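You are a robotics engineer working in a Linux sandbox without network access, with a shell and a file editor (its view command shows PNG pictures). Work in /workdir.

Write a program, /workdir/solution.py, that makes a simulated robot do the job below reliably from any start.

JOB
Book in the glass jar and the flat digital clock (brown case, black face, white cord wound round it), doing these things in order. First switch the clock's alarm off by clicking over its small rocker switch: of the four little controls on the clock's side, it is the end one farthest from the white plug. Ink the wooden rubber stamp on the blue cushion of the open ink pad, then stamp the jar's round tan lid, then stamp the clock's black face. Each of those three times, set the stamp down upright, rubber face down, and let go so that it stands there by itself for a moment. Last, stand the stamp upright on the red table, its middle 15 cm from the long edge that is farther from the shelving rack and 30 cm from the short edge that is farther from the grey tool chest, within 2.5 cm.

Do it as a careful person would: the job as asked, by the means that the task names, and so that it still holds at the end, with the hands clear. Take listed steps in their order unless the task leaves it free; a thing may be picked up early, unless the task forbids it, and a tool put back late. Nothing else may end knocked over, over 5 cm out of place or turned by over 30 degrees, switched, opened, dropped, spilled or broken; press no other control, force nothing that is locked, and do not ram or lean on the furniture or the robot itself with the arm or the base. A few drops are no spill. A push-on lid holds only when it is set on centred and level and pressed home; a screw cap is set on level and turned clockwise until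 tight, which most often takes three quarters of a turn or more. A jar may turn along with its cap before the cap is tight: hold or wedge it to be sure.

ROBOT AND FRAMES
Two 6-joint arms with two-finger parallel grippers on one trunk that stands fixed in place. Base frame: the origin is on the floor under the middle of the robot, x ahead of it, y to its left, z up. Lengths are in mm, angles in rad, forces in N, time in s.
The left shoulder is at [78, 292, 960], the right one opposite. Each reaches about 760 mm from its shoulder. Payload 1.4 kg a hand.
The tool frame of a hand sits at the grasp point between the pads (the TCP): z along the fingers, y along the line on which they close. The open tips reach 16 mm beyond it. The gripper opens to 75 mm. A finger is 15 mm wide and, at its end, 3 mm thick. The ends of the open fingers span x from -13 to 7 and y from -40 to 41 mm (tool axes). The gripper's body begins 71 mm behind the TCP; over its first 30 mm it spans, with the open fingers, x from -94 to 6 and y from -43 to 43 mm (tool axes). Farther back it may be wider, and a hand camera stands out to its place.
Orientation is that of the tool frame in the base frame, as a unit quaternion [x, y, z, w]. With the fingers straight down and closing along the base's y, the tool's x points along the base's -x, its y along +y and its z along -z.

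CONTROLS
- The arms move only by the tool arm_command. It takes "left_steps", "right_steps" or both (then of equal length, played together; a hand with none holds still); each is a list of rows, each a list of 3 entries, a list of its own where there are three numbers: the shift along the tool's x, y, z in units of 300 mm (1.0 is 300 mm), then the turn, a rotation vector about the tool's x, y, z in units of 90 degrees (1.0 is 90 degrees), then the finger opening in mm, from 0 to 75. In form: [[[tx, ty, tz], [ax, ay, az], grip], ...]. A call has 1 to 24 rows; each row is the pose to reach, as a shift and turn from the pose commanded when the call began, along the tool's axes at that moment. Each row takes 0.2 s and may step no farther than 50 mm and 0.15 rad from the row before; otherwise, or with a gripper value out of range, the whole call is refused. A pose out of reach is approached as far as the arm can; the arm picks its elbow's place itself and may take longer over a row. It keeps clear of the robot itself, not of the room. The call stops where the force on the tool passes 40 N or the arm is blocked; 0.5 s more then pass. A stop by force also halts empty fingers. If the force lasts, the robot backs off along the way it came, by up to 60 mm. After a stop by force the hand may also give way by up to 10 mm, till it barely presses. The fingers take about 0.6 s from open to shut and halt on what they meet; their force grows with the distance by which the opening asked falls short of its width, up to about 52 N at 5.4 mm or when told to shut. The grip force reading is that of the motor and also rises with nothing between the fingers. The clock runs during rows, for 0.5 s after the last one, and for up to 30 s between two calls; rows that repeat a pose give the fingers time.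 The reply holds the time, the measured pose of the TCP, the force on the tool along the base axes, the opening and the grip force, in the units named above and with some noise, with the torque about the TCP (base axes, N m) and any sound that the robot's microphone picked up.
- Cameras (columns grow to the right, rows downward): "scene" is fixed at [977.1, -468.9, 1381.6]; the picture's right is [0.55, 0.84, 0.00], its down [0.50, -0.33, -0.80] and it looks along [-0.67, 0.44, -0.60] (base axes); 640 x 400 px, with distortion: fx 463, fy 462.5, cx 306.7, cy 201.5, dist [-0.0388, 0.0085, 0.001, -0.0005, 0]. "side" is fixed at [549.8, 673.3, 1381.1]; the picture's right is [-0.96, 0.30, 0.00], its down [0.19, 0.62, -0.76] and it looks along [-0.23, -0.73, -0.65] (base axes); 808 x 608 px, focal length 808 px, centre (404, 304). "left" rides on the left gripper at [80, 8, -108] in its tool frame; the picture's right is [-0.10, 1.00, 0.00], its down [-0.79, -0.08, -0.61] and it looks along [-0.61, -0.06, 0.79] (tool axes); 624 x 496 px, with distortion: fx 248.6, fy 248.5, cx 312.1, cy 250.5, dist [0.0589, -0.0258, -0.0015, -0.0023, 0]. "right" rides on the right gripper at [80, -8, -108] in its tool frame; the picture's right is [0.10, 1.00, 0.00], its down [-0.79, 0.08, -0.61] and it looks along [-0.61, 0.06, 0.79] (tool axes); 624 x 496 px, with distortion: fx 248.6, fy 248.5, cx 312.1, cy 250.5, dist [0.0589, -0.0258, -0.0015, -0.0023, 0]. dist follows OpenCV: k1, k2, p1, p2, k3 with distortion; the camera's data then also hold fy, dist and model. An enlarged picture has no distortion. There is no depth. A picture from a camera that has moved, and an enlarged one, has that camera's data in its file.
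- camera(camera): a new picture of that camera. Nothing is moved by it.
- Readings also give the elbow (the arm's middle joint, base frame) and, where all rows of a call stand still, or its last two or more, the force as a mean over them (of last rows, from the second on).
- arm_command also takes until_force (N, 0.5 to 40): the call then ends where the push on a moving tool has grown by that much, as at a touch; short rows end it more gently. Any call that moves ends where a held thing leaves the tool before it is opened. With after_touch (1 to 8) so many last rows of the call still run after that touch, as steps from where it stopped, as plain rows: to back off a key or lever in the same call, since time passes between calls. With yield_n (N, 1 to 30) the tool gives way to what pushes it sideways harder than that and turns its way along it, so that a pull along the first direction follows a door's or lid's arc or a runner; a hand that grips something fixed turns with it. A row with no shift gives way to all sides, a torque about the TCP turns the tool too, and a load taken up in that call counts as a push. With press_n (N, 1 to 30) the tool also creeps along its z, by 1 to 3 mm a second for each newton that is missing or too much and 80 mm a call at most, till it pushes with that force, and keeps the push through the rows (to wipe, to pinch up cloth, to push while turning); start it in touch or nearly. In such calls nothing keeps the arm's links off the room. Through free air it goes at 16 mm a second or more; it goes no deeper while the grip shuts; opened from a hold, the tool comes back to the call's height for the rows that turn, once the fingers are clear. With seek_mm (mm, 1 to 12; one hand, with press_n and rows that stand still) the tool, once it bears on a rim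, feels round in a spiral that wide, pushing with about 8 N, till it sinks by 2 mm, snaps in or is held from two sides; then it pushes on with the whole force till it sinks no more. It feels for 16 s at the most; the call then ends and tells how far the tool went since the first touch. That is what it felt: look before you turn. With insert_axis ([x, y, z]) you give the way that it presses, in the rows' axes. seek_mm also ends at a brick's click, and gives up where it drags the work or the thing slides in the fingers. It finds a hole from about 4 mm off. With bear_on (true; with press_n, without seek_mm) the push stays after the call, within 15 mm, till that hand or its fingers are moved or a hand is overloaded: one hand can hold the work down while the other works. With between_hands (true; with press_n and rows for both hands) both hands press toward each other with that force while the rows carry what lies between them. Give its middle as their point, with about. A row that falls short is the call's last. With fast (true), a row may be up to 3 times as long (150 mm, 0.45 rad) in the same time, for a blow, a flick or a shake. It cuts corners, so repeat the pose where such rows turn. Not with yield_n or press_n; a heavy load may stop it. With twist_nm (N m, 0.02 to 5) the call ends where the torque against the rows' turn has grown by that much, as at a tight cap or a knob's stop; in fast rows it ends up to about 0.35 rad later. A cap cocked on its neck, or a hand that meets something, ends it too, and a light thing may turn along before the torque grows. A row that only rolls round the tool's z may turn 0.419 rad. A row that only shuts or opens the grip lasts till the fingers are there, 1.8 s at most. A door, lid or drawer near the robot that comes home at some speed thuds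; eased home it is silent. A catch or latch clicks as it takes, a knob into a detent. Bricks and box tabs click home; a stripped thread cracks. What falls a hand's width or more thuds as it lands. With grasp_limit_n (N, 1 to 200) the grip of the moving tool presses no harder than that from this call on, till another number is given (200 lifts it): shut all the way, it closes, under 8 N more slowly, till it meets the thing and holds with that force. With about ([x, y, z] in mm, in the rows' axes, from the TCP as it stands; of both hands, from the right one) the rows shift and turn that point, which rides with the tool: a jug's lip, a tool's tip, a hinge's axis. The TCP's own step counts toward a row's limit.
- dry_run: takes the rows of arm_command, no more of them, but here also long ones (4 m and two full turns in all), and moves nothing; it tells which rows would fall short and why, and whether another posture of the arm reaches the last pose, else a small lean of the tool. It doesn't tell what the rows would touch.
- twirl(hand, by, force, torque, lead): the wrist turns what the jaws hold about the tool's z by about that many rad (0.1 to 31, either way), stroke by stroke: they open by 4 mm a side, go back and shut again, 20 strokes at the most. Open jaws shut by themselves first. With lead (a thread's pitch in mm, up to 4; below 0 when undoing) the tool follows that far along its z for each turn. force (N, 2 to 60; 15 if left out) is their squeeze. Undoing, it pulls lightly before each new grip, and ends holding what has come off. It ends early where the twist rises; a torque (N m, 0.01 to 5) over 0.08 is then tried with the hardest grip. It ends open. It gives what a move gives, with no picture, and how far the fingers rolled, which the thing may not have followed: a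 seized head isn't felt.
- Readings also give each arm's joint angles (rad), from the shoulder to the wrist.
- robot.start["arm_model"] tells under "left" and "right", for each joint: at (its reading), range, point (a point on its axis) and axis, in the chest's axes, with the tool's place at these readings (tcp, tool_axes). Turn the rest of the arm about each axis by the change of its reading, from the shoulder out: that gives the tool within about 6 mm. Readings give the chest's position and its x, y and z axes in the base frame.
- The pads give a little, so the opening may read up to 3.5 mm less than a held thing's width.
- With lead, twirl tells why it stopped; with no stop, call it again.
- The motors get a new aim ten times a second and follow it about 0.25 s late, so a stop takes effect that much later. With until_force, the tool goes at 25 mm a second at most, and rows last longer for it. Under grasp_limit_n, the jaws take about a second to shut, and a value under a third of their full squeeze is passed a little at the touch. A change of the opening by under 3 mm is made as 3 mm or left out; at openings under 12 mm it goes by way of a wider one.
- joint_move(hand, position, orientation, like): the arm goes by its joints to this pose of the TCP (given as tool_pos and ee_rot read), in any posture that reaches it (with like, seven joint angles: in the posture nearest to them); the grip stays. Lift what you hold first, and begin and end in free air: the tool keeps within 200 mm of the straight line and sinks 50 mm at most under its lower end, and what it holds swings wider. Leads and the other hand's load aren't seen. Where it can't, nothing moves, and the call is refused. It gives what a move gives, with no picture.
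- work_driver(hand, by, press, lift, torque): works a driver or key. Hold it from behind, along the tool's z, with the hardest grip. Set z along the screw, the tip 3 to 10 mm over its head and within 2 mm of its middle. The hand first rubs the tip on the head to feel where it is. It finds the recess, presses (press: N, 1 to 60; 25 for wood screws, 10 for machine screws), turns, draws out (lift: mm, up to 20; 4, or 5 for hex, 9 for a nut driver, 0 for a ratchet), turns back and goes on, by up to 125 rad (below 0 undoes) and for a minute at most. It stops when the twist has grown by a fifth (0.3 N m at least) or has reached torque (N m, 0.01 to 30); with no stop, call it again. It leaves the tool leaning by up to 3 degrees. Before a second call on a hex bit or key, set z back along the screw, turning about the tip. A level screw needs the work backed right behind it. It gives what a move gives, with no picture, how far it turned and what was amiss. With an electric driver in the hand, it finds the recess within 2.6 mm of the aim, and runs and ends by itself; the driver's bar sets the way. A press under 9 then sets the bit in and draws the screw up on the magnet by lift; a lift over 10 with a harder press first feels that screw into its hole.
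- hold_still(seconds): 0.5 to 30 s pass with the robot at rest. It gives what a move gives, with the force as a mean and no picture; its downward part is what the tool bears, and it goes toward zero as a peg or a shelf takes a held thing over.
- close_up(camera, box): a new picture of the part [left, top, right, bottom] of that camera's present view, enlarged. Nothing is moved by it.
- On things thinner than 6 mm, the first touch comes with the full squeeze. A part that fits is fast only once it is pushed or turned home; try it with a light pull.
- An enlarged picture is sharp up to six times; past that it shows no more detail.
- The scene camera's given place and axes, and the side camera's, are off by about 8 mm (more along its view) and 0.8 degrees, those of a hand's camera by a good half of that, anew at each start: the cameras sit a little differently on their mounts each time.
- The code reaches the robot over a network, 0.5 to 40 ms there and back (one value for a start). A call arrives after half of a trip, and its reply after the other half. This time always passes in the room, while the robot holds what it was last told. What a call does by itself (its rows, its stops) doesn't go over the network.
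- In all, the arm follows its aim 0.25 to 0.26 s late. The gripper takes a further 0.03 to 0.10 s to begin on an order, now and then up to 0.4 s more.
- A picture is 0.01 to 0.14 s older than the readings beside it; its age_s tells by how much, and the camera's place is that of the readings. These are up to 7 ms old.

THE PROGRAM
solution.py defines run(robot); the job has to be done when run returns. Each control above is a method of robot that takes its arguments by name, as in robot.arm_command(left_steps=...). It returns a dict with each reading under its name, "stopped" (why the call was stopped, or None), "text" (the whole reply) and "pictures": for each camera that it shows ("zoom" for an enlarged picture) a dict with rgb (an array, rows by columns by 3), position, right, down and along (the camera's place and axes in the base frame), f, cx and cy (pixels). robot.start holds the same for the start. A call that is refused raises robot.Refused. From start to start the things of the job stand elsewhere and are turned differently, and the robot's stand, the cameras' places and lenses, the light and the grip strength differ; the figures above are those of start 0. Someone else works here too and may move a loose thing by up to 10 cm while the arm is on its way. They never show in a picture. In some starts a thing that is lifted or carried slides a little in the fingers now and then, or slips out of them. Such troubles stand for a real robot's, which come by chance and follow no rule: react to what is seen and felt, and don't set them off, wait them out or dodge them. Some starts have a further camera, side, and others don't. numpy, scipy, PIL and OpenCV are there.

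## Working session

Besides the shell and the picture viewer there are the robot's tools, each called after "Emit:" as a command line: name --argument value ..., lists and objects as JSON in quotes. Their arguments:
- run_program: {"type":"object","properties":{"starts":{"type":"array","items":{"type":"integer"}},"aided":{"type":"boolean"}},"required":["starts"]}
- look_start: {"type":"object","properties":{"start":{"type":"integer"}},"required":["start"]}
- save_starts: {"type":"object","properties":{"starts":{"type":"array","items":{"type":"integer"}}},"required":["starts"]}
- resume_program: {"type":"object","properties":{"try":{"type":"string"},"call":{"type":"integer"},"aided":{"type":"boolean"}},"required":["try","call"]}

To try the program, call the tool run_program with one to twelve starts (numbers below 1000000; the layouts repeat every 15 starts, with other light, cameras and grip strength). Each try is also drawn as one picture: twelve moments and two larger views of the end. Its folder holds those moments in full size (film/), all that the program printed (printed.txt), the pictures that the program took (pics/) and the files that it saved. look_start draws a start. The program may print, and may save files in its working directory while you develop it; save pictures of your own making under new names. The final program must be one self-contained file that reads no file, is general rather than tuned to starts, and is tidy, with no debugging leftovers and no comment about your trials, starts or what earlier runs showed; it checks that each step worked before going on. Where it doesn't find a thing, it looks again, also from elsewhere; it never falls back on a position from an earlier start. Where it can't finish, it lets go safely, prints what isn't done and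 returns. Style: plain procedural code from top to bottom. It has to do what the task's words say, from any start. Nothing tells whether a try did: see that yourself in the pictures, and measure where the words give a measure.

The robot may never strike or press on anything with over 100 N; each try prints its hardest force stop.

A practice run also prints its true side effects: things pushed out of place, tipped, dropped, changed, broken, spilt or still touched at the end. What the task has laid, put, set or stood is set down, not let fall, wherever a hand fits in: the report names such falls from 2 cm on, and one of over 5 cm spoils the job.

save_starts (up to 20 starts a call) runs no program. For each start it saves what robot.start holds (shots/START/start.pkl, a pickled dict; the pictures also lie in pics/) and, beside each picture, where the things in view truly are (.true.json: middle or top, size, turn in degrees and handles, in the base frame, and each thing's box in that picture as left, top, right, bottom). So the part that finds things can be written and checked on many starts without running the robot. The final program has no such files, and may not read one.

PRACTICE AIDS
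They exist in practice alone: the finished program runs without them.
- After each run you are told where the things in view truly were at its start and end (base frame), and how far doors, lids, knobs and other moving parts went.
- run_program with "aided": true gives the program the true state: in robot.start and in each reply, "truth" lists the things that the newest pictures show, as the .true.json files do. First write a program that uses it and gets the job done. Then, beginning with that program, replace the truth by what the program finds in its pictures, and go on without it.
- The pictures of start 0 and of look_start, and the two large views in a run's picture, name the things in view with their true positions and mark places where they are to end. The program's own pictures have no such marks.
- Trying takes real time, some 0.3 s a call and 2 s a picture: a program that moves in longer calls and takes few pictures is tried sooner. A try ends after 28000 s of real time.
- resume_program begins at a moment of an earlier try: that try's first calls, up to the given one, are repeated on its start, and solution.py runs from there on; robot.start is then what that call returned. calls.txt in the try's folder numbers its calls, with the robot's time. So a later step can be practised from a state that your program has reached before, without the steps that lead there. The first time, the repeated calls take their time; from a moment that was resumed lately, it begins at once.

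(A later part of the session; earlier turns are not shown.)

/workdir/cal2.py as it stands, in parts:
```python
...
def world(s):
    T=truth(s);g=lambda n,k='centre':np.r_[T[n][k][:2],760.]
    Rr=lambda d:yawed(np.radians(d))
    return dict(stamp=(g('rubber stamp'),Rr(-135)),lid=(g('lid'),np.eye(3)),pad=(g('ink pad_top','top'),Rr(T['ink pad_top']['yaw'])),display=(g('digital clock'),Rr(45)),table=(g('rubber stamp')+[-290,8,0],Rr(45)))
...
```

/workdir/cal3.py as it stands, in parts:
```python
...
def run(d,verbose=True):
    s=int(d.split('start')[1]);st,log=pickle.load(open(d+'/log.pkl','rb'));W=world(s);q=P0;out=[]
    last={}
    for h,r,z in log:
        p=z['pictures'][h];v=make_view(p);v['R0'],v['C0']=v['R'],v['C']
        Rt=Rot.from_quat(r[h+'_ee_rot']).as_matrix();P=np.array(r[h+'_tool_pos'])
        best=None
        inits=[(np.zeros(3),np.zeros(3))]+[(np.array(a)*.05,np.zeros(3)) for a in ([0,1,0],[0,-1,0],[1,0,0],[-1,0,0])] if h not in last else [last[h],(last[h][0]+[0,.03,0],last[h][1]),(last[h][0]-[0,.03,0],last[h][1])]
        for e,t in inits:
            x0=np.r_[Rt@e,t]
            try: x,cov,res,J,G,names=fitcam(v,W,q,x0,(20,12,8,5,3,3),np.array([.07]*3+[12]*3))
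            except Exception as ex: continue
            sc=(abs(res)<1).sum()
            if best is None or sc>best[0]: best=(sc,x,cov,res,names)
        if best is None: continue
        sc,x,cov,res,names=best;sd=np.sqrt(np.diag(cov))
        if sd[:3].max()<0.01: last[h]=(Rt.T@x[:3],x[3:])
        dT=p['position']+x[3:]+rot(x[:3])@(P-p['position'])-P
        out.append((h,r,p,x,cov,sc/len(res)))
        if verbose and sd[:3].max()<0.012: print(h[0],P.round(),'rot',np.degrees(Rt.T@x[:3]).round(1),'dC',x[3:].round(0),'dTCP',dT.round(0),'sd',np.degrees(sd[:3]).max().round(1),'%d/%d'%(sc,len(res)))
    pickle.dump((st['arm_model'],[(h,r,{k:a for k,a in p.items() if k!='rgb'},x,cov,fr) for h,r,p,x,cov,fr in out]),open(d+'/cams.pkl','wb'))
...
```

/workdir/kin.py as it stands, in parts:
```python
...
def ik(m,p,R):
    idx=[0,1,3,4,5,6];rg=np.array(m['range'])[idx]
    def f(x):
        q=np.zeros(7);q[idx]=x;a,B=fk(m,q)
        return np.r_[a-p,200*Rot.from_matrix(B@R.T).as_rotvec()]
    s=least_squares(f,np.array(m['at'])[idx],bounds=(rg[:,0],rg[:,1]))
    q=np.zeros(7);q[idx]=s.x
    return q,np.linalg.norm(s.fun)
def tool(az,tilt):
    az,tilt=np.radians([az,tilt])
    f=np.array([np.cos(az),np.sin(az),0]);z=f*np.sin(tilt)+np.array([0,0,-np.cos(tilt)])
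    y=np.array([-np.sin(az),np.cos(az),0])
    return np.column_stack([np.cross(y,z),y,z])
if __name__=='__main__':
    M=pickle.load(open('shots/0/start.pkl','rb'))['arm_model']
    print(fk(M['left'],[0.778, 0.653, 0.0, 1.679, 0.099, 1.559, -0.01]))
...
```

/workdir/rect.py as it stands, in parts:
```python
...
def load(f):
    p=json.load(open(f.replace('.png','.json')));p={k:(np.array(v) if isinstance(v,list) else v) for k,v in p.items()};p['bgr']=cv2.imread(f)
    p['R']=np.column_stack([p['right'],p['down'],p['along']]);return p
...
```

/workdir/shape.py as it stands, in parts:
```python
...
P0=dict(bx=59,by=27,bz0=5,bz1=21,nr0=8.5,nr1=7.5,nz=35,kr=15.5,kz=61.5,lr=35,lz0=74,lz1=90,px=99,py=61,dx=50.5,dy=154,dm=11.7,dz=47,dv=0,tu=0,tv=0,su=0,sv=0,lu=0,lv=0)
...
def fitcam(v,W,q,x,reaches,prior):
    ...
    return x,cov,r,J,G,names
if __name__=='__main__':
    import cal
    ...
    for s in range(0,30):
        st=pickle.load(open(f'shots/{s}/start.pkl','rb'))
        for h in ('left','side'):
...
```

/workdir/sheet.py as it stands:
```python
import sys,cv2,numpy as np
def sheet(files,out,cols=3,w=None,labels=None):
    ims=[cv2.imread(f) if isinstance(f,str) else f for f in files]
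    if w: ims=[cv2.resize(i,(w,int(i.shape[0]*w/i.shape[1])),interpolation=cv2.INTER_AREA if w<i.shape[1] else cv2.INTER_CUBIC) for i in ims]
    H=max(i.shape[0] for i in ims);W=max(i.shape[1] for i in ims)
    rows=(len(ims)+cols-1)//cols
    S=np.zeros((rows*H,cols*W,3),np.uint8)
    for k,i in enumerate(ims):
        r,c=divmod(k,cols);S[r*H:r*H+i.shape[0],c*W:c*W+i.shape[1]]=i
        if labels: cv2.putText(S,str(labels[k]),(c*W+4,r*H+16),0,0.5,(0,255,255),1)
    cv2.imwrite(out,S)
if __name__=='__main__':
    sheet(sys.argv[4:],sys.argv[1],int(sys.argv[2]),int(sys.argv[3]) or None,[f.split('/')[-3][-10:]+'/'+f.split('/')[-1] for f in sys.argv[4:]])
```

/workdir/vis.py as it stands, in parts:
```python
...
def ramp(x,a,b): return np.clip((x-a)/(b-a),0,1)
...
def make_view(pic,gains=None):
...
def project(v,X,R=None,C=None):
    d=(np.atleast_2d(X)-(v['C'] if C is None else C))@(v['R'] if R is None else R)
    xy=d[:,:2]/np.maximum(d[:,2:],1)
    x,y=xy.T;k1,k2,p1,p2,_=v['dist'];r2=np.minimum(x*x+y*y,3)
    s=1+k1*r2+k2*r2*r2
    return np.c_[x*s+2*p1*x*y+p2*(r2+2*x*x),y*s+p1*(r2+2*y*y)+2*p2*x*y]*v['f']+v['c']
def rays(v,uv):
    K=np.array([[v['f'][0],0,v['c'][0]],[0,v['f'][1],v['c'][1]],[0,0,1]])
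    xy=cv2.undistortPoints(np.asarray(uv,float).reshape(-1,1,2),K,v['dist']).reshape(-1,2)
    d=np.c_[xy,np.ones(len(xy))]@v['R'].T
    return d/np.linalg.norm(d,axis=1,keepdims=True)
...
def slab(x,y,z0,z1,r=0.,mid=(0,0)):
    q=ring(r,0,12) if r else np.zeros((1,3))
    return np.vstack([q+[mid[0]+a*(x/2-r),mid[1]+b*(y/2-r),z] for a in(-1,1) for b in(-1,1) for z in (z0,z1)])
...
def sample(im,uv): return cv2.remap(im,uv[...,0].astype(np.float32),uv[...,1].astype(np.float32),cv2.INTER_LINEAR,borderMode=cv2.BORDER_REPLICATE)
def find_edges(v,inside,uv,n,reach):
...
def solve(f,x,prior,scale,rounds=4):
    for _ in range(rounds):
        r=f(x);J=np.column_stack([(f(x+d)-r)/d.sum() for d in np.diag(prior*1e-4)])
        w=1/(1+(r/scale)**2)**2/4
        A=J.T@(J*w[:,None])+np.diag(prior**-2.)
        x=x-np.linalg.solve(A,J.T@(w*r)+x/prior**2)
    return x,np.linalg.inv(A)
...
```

```bash
cd /workdir
python3 - <<'E'
from kin import *
import re
for d in ('runs/004_start0','runs/004_start12'):
    st,log=pickle.load(open(d+'/log.pkl','rb'));M=st['arm_model']
    src=open(d+'/solution.py').read();L=[eval(x) for x in re.findall(r'for p,t,da,g in (\[.*\]):',src)]
    prev={h:np.array(st[h+'_joint angles']) for h in M};D={}
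    for (h,r,z),(p,t,da,g) in zip(log,L[0]+L[1]):
        R=tool(np.degrees(np.arctan2(p[1]-(300 if h=='left' else -300),p[0]-60))+da,t)
        q,e=ik(M[h],np.array(p,float),R);qm=np.array(r[h+'_joint angles'])
        D.setdefault(h,[]).append((qm-prev[h],(q-qm)*1000));prev[h]=qm
    for h in D:
        for j in (0,1,3,4,5,6):
            print(d[-2:],h,j,'up',[int(b[j]) for a,b in D[h] if a[j]>0.03],'down',[int(b[j]) for a,b in D[h] if a[j]<-0.03])
E
python3 - <<'E'
import cv2,numpy as np
from sheet import sheet
ims=[]
for s in (0,1,23,24):
    ims.append(cv2.resize(cv2.imread(f'/workdir/shots/{s}/pics/000_left.png')[190:310,200:440],None,fx=2.5,fy=2.5,interpolation=cv2.INTER_CUBIC))
for s in (0,1,23,24):
    ims.append(cv2.resize(cv2.imread(f'/workdir/shots/{s}/pics/000_right.png')[190:310,200:440],None,fx=2.5,fy=2.5,interpolation=cv2.INTER_CUBIC))
ims.append(cv2.resize(cv2.imread(f'/workdir/runs/004_start0/pics/004_left.png')[190:310,200:440],None,fx=2.5,fy=2.5,interpolation=cv2.INTER_CUBIC))
sheet(ims,'v/a.png',3)
E
```

```text
t0 left 0 up [0, 4, 0, 8, -2] down [-11, -8, 0, -6, 3]
t0 left 1 up [12, 13, 12, 15, 4, 1, 8, -7, 9] down [-14, -12, -3, -20, -8, -15]
t0 left 3 up [9, 13, 2, 2, 2, 11, 12] down [-6, -9, -19, -4, -10, -12, 5, 4, -2, -8]
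t0 left 4 up [6, -5, 0, 15, 0] down [-5, -2, -3, -10, -16, -17, 2, -11, -6, 1]
t0 left 5 up [4, 10] down [-4]
t0 left 6 up [8, 9] down [-10, -3]
t0 right 0 up [7, 0, 4, 1, -5] down [0, -4]
t0 right 1 up [6, 5, 16, 8, 14] down [-19, -22, -19, -15]
t0 right 3 up [7, 3, 8, 10] down [-4, -6, -18, -16, -10, 4]
t0 right 4 up [0, 15, 1] down [-7, 0, 0, -1, -14, -11]
t0 right 5 up [] down []
t0 right 6 up [10] down []
12 left 0 up [6, 5, 2, 5, 2] down [-2, -6, -7, -9, -5]
12 left 1 up [12, 18, 1, 12, 9, 13, 13, 4, 6] down [-9, -7, -10, -10, -15, -11]
12 left 3 up [2, 9, 4, 0, 17, 16] down [0, -11, -19, -4, -3, -13, -13, 1, -6, -11]
12 left 4 up [1, -2, 2, 1, 6] down [-7, -3, -1, -8, -18, -21, -1, -11, -9, -11]
12 left 5 up [6, 4] down [-10]
12 left 6 up [10, 6] down [-2, -6]
12 right 0 up [0, 2, 3, 5, 0] down [-3, -2]
12 right 1 up [8, 4, 12, 12, 9] down [-14, -13, -14, -11]
12 right 3 up [7, 14, 0, 8] down [-6, 0, -10, -19, -16, -2]
12 right 4 up [4, 15, 2] down [-1, -2, -4, -8, 4, -10]
12 right 5 up [] down []
12 right 6 up [-1] down []
```

View /workdir/v/a.png

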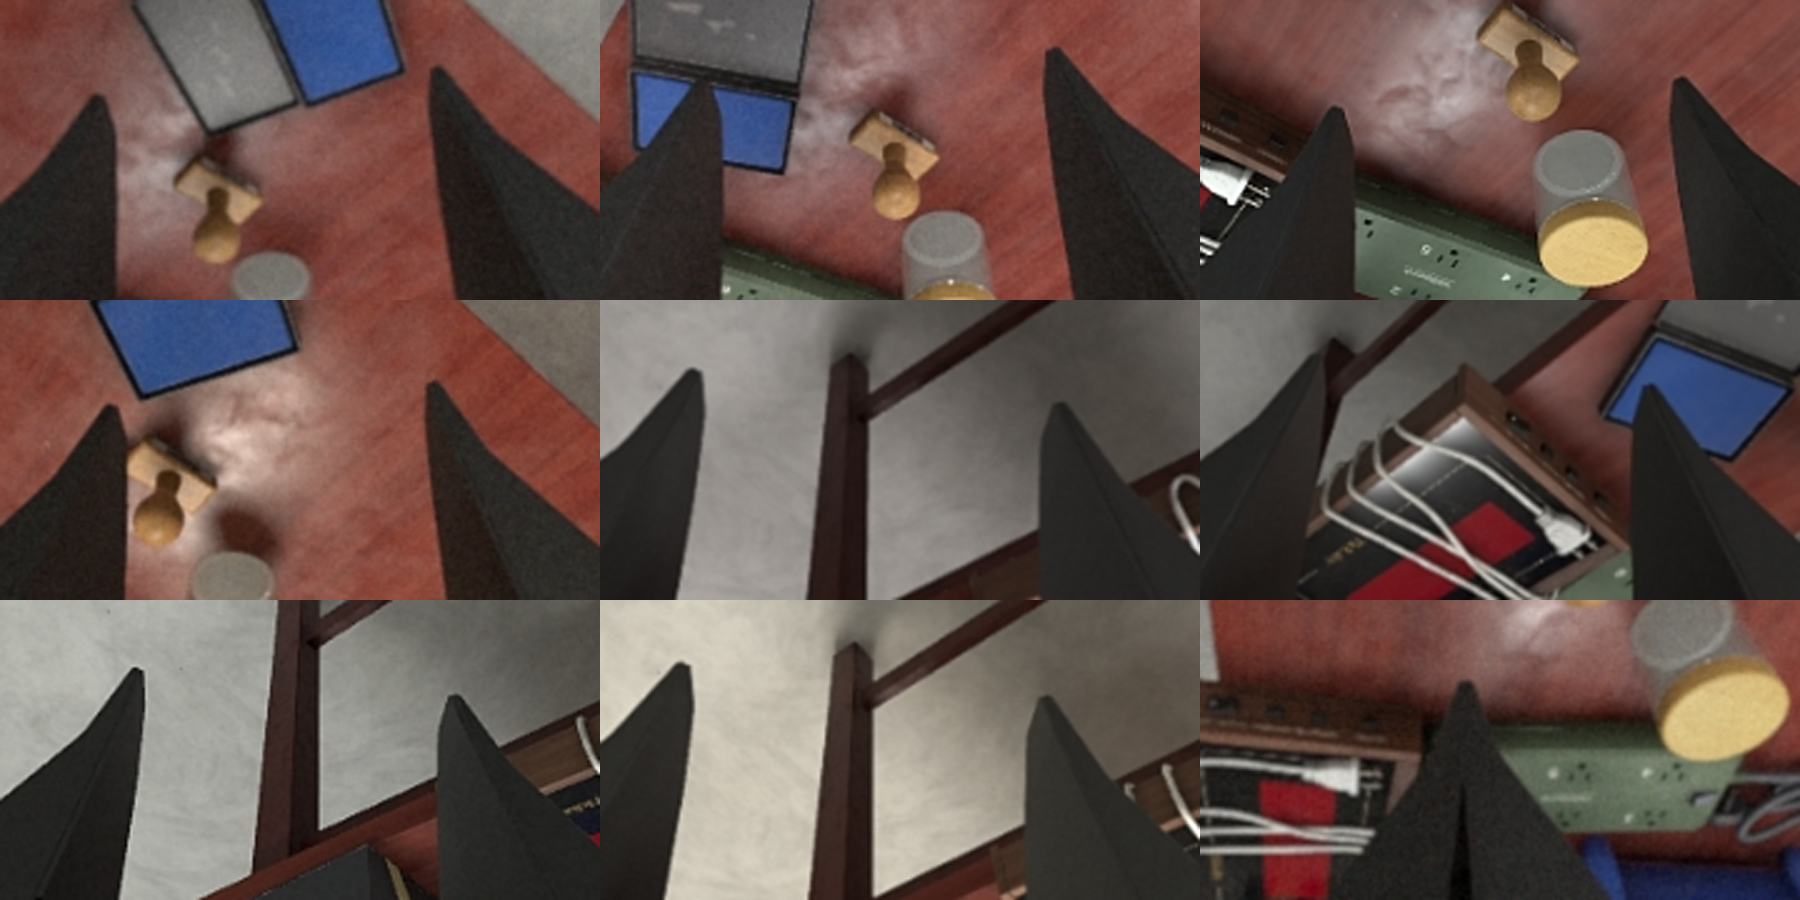

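```bash
cd /workdir; cat > fing.py <<'E'
import pickle
from vis import *
from scipy.optimize import least_squares
def tool_view(st,h):
    p=st['pictures'][h];v=make_view(p);R=Rot.from_quat(st[h+'_ee_rot']).as_matrix()
    v['R']=R.T@v['R'];v['C']=np.array([80,8 if h=='left' else -8,-107.6]);return v
def finger_samples(v,F,half):
    Xs=[];Ns=[]
    for s in (1,-1):
        P=(F+[0,half,0])*[1,s,1]
        X=np.vstack([np.linspace(a,b,k,endpoint=False)+(b-a)/k/2 for a,b in zip(P,P[1:]) for k in [6]])
        t=np.repeat(np.diff(project(v,P),axis=0),6,0);n=np.c_[t[:,1],-t[:,0]]*s;n/=np.linalg.norm(n,axis=1,keepdims=True)
        Xs.append(X);Ns.append(n)
    return np.vstack(Xs),np.vstack(Ns)
def fit_fingers(v,F,half):
    C0=v['C'].copy();x=np.zeros(3)
    X,N=finger_samples(v,F,half)
    for reach in (16,10,6,3):
        uv=project(v,X,None,C0+x)
        body=np.percentile(sample(v['v'],(uv-5*N)[None]),40)
        inside=ramp(v['v'],body+.17,body+.07)
        hit,ok,_=find_edges(v,inside,uv,N,reach)
        f=lambda x:((project(v,X[ok],None,C0+x)-hit[ok])*N[ok]).sum(1)
        x,cov=solve(f,x,np.full(3,6.),max(1,reach/3))
    return x,cov,f(x),ok,hit
if __name__=='__main__':
    st=pickle.load(open('shots/0/start.pkl','rb'));v=tool_view(st,'left')
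    px=np.array([[1.,1]])
    def lift(uv,axis,val):
        d=rays(v,[uv])[0];return v['C']+d*(val-v['C'][axis])/d[axis]
    inner=[(446,300),(435,190),(430,120),(430,85),(434,69)];outer=[(441,68),(462,98),(505,155),(590,218)]
    to=lambda q:(200+(q[0]+.5)/2.5-.5,190+(q[1]+.5)/2.5-.5)
    F=[lift(to(q),1,37.5) for q in inner];print(np.round(F,1))
    F+=[lift(to(q),0,F[-1][0]) for q in outer];F=np.array(F)-[0,37.5,0];print(F.round(1))
    V=[(s,h,tool_view(pickle.load(open(f'shots/{s}/start.pkl','rb')),h)) for s in range(60) for h in ('left','right')[:]]
    V=[(s,h,{k:(a[150:340] if k in('img','v') else a) for k,a in v.items() if k in('img','v','R','C','f','c','dist')}) for s,h,v in V]
    for s,h,v in V: v['c']=v['c']-[0,150];v['img']=v['img'].copy();v['v']=v['v'].copy()
    for it in range(4):
        R=[(v,)+fit_fingers(v,F,37.5) for s,h,v in V]
        good=[r for r in R if (abs(r[3])<1.5).sum()>70]
        xs=np.array([r[1] for r in good]);print(len(good),'mean',xs.mean(0).round(2),'sd',xs.std(0).round(2),'res',np.median(np.abs(np.concatenate([r[3] for r in good]))).round(2))
        m=xs.mean(0)*[1,0,1]
        def g(q):
            G=q.reshape(-1,3);out=[]
            for v,x,cov,r,ok,hit in good[::2]+good[1::4]:
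                X,N=finger_samples(v,G,37.5);out.append(((project(v,X,None,v['C']+x-m)-hit)*N).sum(1)[ok])
            return np.r_[np.concatenate(out),(q-(F-m).ravel())*1.0,G[:5,1]*30]
        F=least_squares(g,(F-m).ravel(),loss='soft_l1',max_nfev=6).x.reshape(-1,3)
    print(F.round(1).tolist());pickle.dump(F,open('fing.pkl','wb'))
    print([(s,h[0],r[1].round(1).tolist(),int((abs(r[3])<1.5).sum())) for (s,h,v),r in zip(V,R) if s%15==0 or (abs(r[3])<1.5).sum()<60])
    print(np.sqrt(np.diag(R[0][2])))
E
time python3 fing.py
```

```text
[[-51.9  37.5  -3.8]
 [-31.5  37.5  15.8]
 [-16.5  37.5  26.6]
 [ -7.3  37.5  29. ]
 [ -0.6  37.5  25.6]]
[[-51.9   0.   -3.8]
 [-31.5   0.   15.8]
 [-16.5   0.   26.6]
 [ -7.3   0.   29. ]
 [ -0.6   0.   25.6]
 [ -0.6   1.7  25.8]
 [ -0.6   3.7  12. ]
 [ -0.6   7.2  -9.5]
 [ -0.6  16.3 -28.4]]/workdir/fing.py:41: RuntimeWarning: Mean of empty slice.
  xs=np.array([r[1] for r in good]);print(len(good),'mean',xs.mean(0).round(2),'sd',xs.std(0).round(2),'res',np.median(np.abs(np.concatenate([r[3] for r in good]))).round(2))
numpy/_core/_methods.py:144: RuntimeWarning: invalid value encountered in scalar divide
  ret = ret.dtype.type(ret / rcount)
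numpy/_core/_methods.py:222: RuntimeWarning: Degrees of freedom <= 0 for slice
  ret = _var(a, axis=axis, dtype=dtype, out=out, ddof=ddof,
numpy/_core/_methods.py:180: RuntimeWarning: invalid value encountered in divide
  arrmean = um.true_divide(arrmean, div, out=arrmean,
numpy/_core/_methods.py:214: RuntimeWarning: invalid value encountered in scalar divide
  ret = ret.dtype.type(ret / rcount)
Traceback (most recent call last):
  File "/workdir/fing.py", line 41, in <module>
    xs=np.array([r[1] for r in good]);print(len(good),'mean',xs.mean(0).round(2),'sd',xs.std(0).round(2),'res',np.median(np.abs(np.concatenate([r[3] for r in good]))).round(2))
                                                                                                                                ~~~~~~~~~~~~~~^^^^^^^^^^^^^^^^^^^^^^
ValueError: need at least one array to concatenate

real	0m4.943s
user	0m3.418s
sys	0m1.693s
```

```bash
cd /workdir; python3 - <<'E'
s=open('fing.py').read()
s=s.replace("F=[lift(to(q),1,37.5) for q in inner];print(np.round(F,1))","F=[lift(to(q),2,z) for q,z in zip(inner,(-8,6,16,16,16))];F=[np.r_[f[0],37.5,f[2]] for f in F];v['C']=v['C']+[0,-2.5,0];print(np.round(F,1))")
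s=s.replace("F+=[lift(to(q),0,F[-1][0]) for q in outer];","F+=[lift(to(q),0,F[-1][0]) for q in outer];F[5:]=[f-[0,F[5][1]-39.3,0] for f in F[5:]];")
s=s.replace("good=[r for r in R if (abs(r[3])<1.5).sum()>70]","good=[r for r in R if (abs(r[3])<1.5).sum()>(45 if it==0 else 70)]")
open('fing.py','w').write(s)
E
time python3 fing.py 2>&1 | tail -20
```

```text
 [-22.6  37.5   6. ]
 [ -8.9  37.5  16. ]
 [  1.   37.5  16. ]
 [  5.2  37.5  16. ]]
[[-46.6   0.   -8. ]
 [-22.6   0.    6. ]
 [ -8.9   0.   16. ]
 [  1.    0.   16. ]
 [  5.2   0.   16. ]
 [  5.2   1.8  16.2]
 [  5.2   3.6   3.3]
 [  5.2   6.9 -16.6]
 [  5.2  15.3 -34.1]]
116 mean [-3.37  0.63  2.32] sd [3.65 2.86 3.92] res 0.7
94 mean [-0.12  0.74  0.33] sd [3.61 3.15 4.18] res 0.22
109 mean [-0.03  0.68 -0.1 ] sd [3.59 3.01 4.21] res 0.15
115 mean [0.07 0.67 0.05] sd [3.67 3.1  4.14] res 0.16
[[-31.7, 0.3, -21.5], [-17.6, -0.0, -1.1], [-3.5, -0.2, 13.5], [5.9, -0.0, 14.3], [10.7, 0.0, 8.7], [8.2, 2.1, 11.4], [8.0, 4.2, 1.0], [7.6, 7.0, -13.4], [9.4, 12.7, -31.4]]
[(0, 'l', [0.5, 3.0, -0.8], 89), (0, 'r', [-3.4, 1.9, 8.2], 84), (9, 'r', [0.8, -0.8, -2.6], 56), (15, 'l', [6.7, 1.8, -3.1], 84), (15, 'r', [-2.8, -4.4, -3.5], 85), (30, 'l', [-2.9, 4.3, -0.8], 87), (30, 'r', [-0.0, -2.6, -5.7], 86), (45, 'l', [-3.2, -1.9, 2.3], 90), (45, 'r', [-1.6, 2.8, 1.5], 86), (54, 'r', [1.1, 2.8, 3.6], 48)]
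[0.29488196 0.15117316 0.6247419 ]
real	0m19.052s
user	0m19.521s
sys	0m1.340s
```

```bash
cd /workdir
python3 - <<'E'
import pickle,numpy as np
from scipy.spatial.transform import Rotation as Rot
st,log=pickle.load(open('runs/004_start0/log.pkl','rb'))
for h,r,z in log[::3]:
    p=z['pictures'][h];R=Rot.from_quat(r[h+'_ee_rot']).as_matrix()
    print(h,(p['position']-r[h+'_tool_pos']-R@[80,8 if h=='left' else -8,-107.6]).round(1),end=' ')
E
cat > shape2.py <<'E'
import shape
from shape import *
Q=dict(P0);Q.update(dict(cx=178,cy=243,cu=0,cv=0,cz0=1,cz1=50,fx=154,fy=226,fu=-4,fv=0,fz=48))
old=shape.shapes
def shapes(q):
    S=old(q)
    S['case']=('case',[slab(q['cx'],q['cy'],q['cz0'],q['cz1'],0,(q['cu'],q['cv']))])
    S['face']=('face',[slab(q['fx'],q['fy'],q['fz'],q['fz'],0,(q['fu'],q['fv']))])
    return S
shape.shapes=shapes
items=[]
for d in ('runs/004_start0','runs/004_start4','runs/004_start12'):
    s=int(d.split('start')[1]);st,log=pickle.load(open(d+'/log.pkl','rb'));W=world(s);W['case']=W['face']=W['display']
    _,cams=pickle.load(open(d+'/cams.pkl','rb'))
    for (h,r,z),(h2,r2,p2,x,cov,fr) in zip(log,cams):
        if fr<0.72: continue
        v=make_view(z['pictures'][h]);v['R0'],v['C0']=v['R'],v['C'];v['face']=1-v['case']
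        for k in 'hsv': del v[k]
        items.append([v,W,x,np.array([.07]*3+[12]*3),s,h])
q=Q
for it in range(5):
    A=np.eye(len(q))/9;b=np.zeros(len(q));st={}
    for I in items:
        v,W,x,prior=I[:4]
        x,cov,r,J,G,names=fitcam(v,W,q,x,(6,6) if it<2 else (4,3),prior);I[2]=x
        w=1/(1+(r/(3 if it<2 else 1.5))**2)**2/4
        Hc=np.linalg.inv(J.T@(J*w[:,None])+np.diag(prior**-2.));B=G.T@(J*w[:,None])
        A+=G.T@(G*w[:,None])-B@Hc@B.T;b+=G.T@(w*r)
        for n in set(names): st.setdefault(n,[]).append(r[names==n])
    d=-np.linalg.solve(A,b)
    for k,e in zip(q,d): q[k]=round(q[k]+e,2)
    print(it,{str(n):(round(float(np.median(abs(np.concatenate(a)))),2),len(np.concatenate(a))) for n,a in st.items()})
print({k:float(a) for k,a in q.items()})
E
time python3 shape2.py
```

```text
left [ 0.3 -0.5 -0.2] left [ 0.2 -0.4 -0.2] left [ 0.2 -0.6 -0. ] left [ 0.2 -0.6 -0.1] left [-0.  -0.5 -0.3] left [ 0.4 -0.5 -0.1] right [ 1.2 -0.6  0.1] right [ 0.8 -1.   0. ] right [ 0.7 -0.7  0.2] right [ 0.6 -0.9 -0.3] 0 {'pad': (0.44, 3846), 'table': (0.27, 4734), 'lid': (0.27, 2624), 'stamp': (0.59, 2875), 'case': (0.77, 4405), 'face': (0.87, 3946), 'display': (0.34, 3267)}
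1 {'pad': (0.44, 3845), 'table': (0.24, 4691), 'lid': (0.25, 2629), 'stamp': (0.42, 2855), 'case': (0.55, 4415), 'face': (0.58, 3930), 'display': (0.2, 3269)}
2 {'pad': (0.35, 3851), 'table': (0.16, 4186), 'lid': (0.23, 2596), 'stamp': (0.39, 2839), 'case': (0.48, 4248), 'face': (0.37, 3578), 'display': (0.14, 3142)}
3 {'pad': (0.34, 3844), 'table': (0.16, 4175), 'lid': (0.23, 2601), 'stamp': (0.39, 2838), 'case': (0.47, 4245), 'face': (0.34, 3563), 'display': (0.14, 3145)}
4 {'pad': (0.32, 3842), 'table': (0.16, 4181), 'lid': (0.23, 2595), 'stamp': (0.39, 2835), 'case': (0.47, 4241), 'face': (0.33, 3548), 'display': (0.14, 3141)}
{'bx': 60.09, 'by': 28.08, 'bz0': 8.79, 'bz1': 18.23, 'nr0': 8.64, 'nr1': 6.54, 'nz': 36.99, 'kr': 15.89, 'kz': 62.71, 'lr': 34.91, 'lz0': 76.84, 'lz1': 92.15, 'px': 100.65, 'py': 64.5, 'dx': 51.46, 'dy': 159.11, 'dm': 10.88, 'dz': 48.98, 'dv': -4.83, 'tu': 1.45, 'tv': -0.56, 'su': -0.17, 'sv': 0.56, 'lu': 1.11, 'lv': 0.59, 'cx': 178.34, 'cy': 248.2, 'cu': 1.22, 'cv': -3.58, 'cz0': 1.26, 'cz1': 51.64, 'fx': 153.61, 'fy': 230.58, 'fu': -3.61, 'fv': -2.41, 'fz': 51.28}
real	0m24.197s
user	0m23.661s
sys	0m0.700s
```

```bash
cd /workdir && ls && cat vis.py
```

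```text
cal.py
cal2.py
cal3.py
col.py
fing.pkl
fing.py
kin.py
pics
rect.py
runs
shape.json
shape.py
shape2.py
sheet.py
shots
solution.py
start0
tab.py
v
vis.py
import numpy as np, cv2
from scipy.spatial.transform import Rotation as Rot
UP=np.array([0,0,1.])
def rot(v): return cv2.Rodrigues(np.asarray(v,float))[0]
def yawed(a): return rot([0,0,a])
def ramp(x,a,b): return np.clip((x-a)/(b-a),0,1)
def grey_gains(rgb):
    px=cv2.blur(rgb,(5,5))[::4,::4].reshape(-1,3).astype(float)
    px=px[(px.max(1)<245)&(px.max(1)>60)];g=np.ones(3)
    for lim in (0.35,0.2,0.12):
        q=px*g;grey=px[np.ptp(q,axis=1)<lim*q.max(1)]
        if len(grey)>50: g=1/np.median(grey/grey.mean(1,keepdims=True),0)
    return g
def make_view(pic,gains=None):
    if gains is None: gains=grey_gains(pic['rgb'])
    img=cv2.GaussianBlur(pic['rgb'].astype(np.float32),(0,0),0.8)*np.float32(gains/255)
    h,s,v=cv2.split(cv2.cvtColor(img,cv2.COLOR_RGB2HSV));h=(h+60)%360-60
    def band(a,b,c,d,s0,s1): return ramp(h,a,b)*ramp(h,d,c)*ramp(s,s0,s1)*ramp(v,.04,.08)
    return dict(img=img,R=np.column_stack([pic['right'],pic['down'],pic['along']]),C=np.array(pic['position'],float),
        f=np.array([pic['f'],pic.get('fy',pic['f'])]),c=np.array([pic['cx'],pic['cy']]),dist=np.array(pic.get('dist',np.zeros(5)),float),
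        h=h,s=s,v=v,
        table=band(-35,-25,11,15,.08,.2),wood=band(19,24,52,60,.15,.3),blue=band(195,205,238,248,.2,.4),
        display=band(-25,-18,-2,4,.5,.65),case=band(8,12,25,30,.2,.33))
def project(v,X,R=None,C=None):
    d=(np.atleast_2d(X)-(v['C'] if C is None else C))@(v['R'] if R is None else R)
    xy=d[:,:2]/np.maximum(d[:,2:],1)
    x,y=xy.T;k1,k2,p1,p2,_=v['dist'];r2=np.minimum(x*x+y*y,3)
    s=1+k1*r2+k2*r2*r2
    return np.c_[x*s+2*p1*x*y+p2*(r2+2*x*x),y*s+p1*(r2+2*y*y)+2*p2*x*y]*v['f']+v['c']
def rays(v,uv):
    K=np.array([[v['f'][0],0,v['c'][0]],[0,v['f'][1],v['c'][1]],[0,0,1]])
    xy=cv2.undistortPoints(np.asarray(uv,float).reshape(-1,1,2),K,v['dist']).reshape(-1,2)
    d=np.c_[xy,np.ones(len(xy))]@v['R'].T
    return d/np.linalg.norm(d,axis=1,keepdims=True)
def on_plane(v,uv,z):
    d=rays(v,uv);return v['C']+d*((z-v['C'][2])/np.minimum(d[:,2:],-1e-3))
def ring(r,z,n=40):
    a=np.arange(n)*2*np.pi/n;return np.c_[r*np.cos(a),r*np.sin(a),np.full(n,z)]
def lathe(profile): return np.vstack([ring(r,z) for r,z in profile])
def slab(x,y,z0,z1,r=0.,mid=(0,0)):
    q=ring(r,0,12) if r else np.zeros((1,3))
    return np.vstack([q+[mid[0]+a*(x/2-r),mid[1]+b*(y/2-r),z] for a in(-1,1) for b in(-1,1) for z in (z0,z1)])
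def outline(v,parts,p,R,step=3.):
    """samples of the silhouette of convex parts: local points and picture normals"""
    hulls=[];out=[];nrm=[]
    for P in parts:
        d=(P[:,:3]@R.T+p-v['C'])@v['R'];d=d[:,:2]/np.maximum(d[:,2:],1)
        k=cv2.convexHull(d.astype(np.float32),clockwise=False,returnPoints=False).ravel()
        hulls.append((P[k],d[k]))
    for i,(P,d) in enumerate(hulls):
        P=np.r_[P,P[:1]];L=np.r_[0,np.cumsum(np.linalg.norm(np.diff(np.r_[d,d[:1]],axis=0),axis=1))]*v['f'][0]
        s=np.linspace(0,L[-1],int(np.clip(L[-1]/step,12,150)),endpoint=False)
        X,Y=[np.column_stack([np.interp(s+e,L,P[:,k]) for k in range(P.shape[1])]) for e in (0,0.3)]
        t=project(v,Y[:,:3]@R.T+p)-project(v,X[:,:3]@R.T+p);t/=np.linalg.norm(t,axis=1,keepdims=True)+1e-9
        q=(X[:,:3]@R.T+p-v['C'])@v['R'];keep=q[:,2]>20;q=q[:,:2]/np.maximum(q[:,2:],1)
        for j,(_,e) in enumerate(hulls):
            if j!=i:
                t2=np.roll(e,-1,0)-e;n2=np.c_[t2[:,1],-t2[:,0]];n2/=np.linalg.norm(n2,axis=1,keepdims=True)+1e-12
                keep&=(q@n2.T-(e*n2).sum(1)).max(1)*v['f'][0]>-0.3
        out.append(X[keep]);nrm.append(np.c_[t[:,1],-t[:,0]][keep])
    return np.vstack(out),np.vstack(nrm)
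def sample(im,uv): return cv2.remap(im,uv[...,0].astype(np.float32),uv[...,1].astype(np.float32),cv2.INTER_LINEAR,borderMode=cv2.BORDER_REPLICATE)
def find_edges(v,inside,uv,n,reach):
    k=np.arange(-reach-3,reach+4.)
    pts=uv[:,None]+k[None,:,None]*n[:,None]
    m=sample(inside,pts);c=sample(v['img'],pts)
    g=np.linalg.norm(c[:,2:]-c[:,:-2],axis=2)
    drop=np.minimum(m[:,:-6]+m[:,1:-5],2)/2-(m[:,5:-1]+m[:,6:])/2
    e=np.clip(drop,0,1)*np.sqrt(g[:,2:-2])*(1-0.4*(k[3:-3]/reach)**2)
    j=e.argmax(1);i=np.arange(len(uv))
    w=g[i[:,None],j[:,None]+np.arange(5)];w=(w-w.min(1,keepdims=True))**2+1e-12
    off=k[j+3]+(w*np.arange(-2,3)).sum(1)/w.sum(1)
    hit=uv+off[:,None]*n;H,W=inside.shape
    seen=(uv[:,0]>2)&(uv[:,0]<W-3)&(uv[:,1]>2)&(uv[:,1]<H-3)
    return hit,seen&(drop[i,j]>0.4)&(hit[:,0]>1)&(hit[:,0]<W-2)&(hit[:,1]>1)&(hit[:,1]<H-2),seen
def solve(f,x,prior,scale,rounds=4):
    for _ in range(rounds):
        r=f(x);J=np.column_stack([(f(x+d)-r)/d.sum() for d in np.diag(prior*1e-4)])
        w=1/(1+(r/scale)**2)**2/4
        A=J.T@(J*w[:,None])+np.diag(prior**-2.)
        x=x-np.linalg.solve(A,J.T@(w*r)+x/prior**2)
    return x,np.linalg.inv(A)
def ball(r,z): return lathe([(r*np.sin(a),z+r*np.cos(a)) for a in np.linspace(0,np.pi,17)])
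SHAPES=dict(
 stamp=('wood',[slab(61,31,4,20,3),lathe([(9,20),(8.5,36)]),np.vstack([ball(16.5,61.5),ring(8.5,38)])]),
 lid=('wood',[lathe([(35,66),(35,88),(33,90)])]),
 pad=('blue',[slab(96,58,14,14)]),
 display=('display',[slab(50.5,154,47,47,0,(11.7,0))]),
)
def table_outline(v,p,R):
    s=np.arange(10,900,6.);s=s[:150]
    X=np.r_[np.c_[s,0*s,0*s],np.c_[0*s,-s,0*s]];N=np.r_[np.tile([0,1,0],(len(s),1)),np.tile([-1,0,0],(len(s),1))]
    T=np.cross(N,UP);W=X@R.T+p
    keep=((W-v['C'])@v['R'][:,2]>30)&(((v['C']-W)*(N@R.T)).sum(1)<0)
    t=project(v,W+T@R.T)-project(v,W);n=np.c_[t[:,1],-t[:,0]];n/=np.linalg.norm(n,axis=1,keepdims=True)+1e-9
    n*=np.sign(((project(v,W+N@R.T)-project(v,W))*n).sum(1))[:,None]
    return X[keep],n[keep]
```

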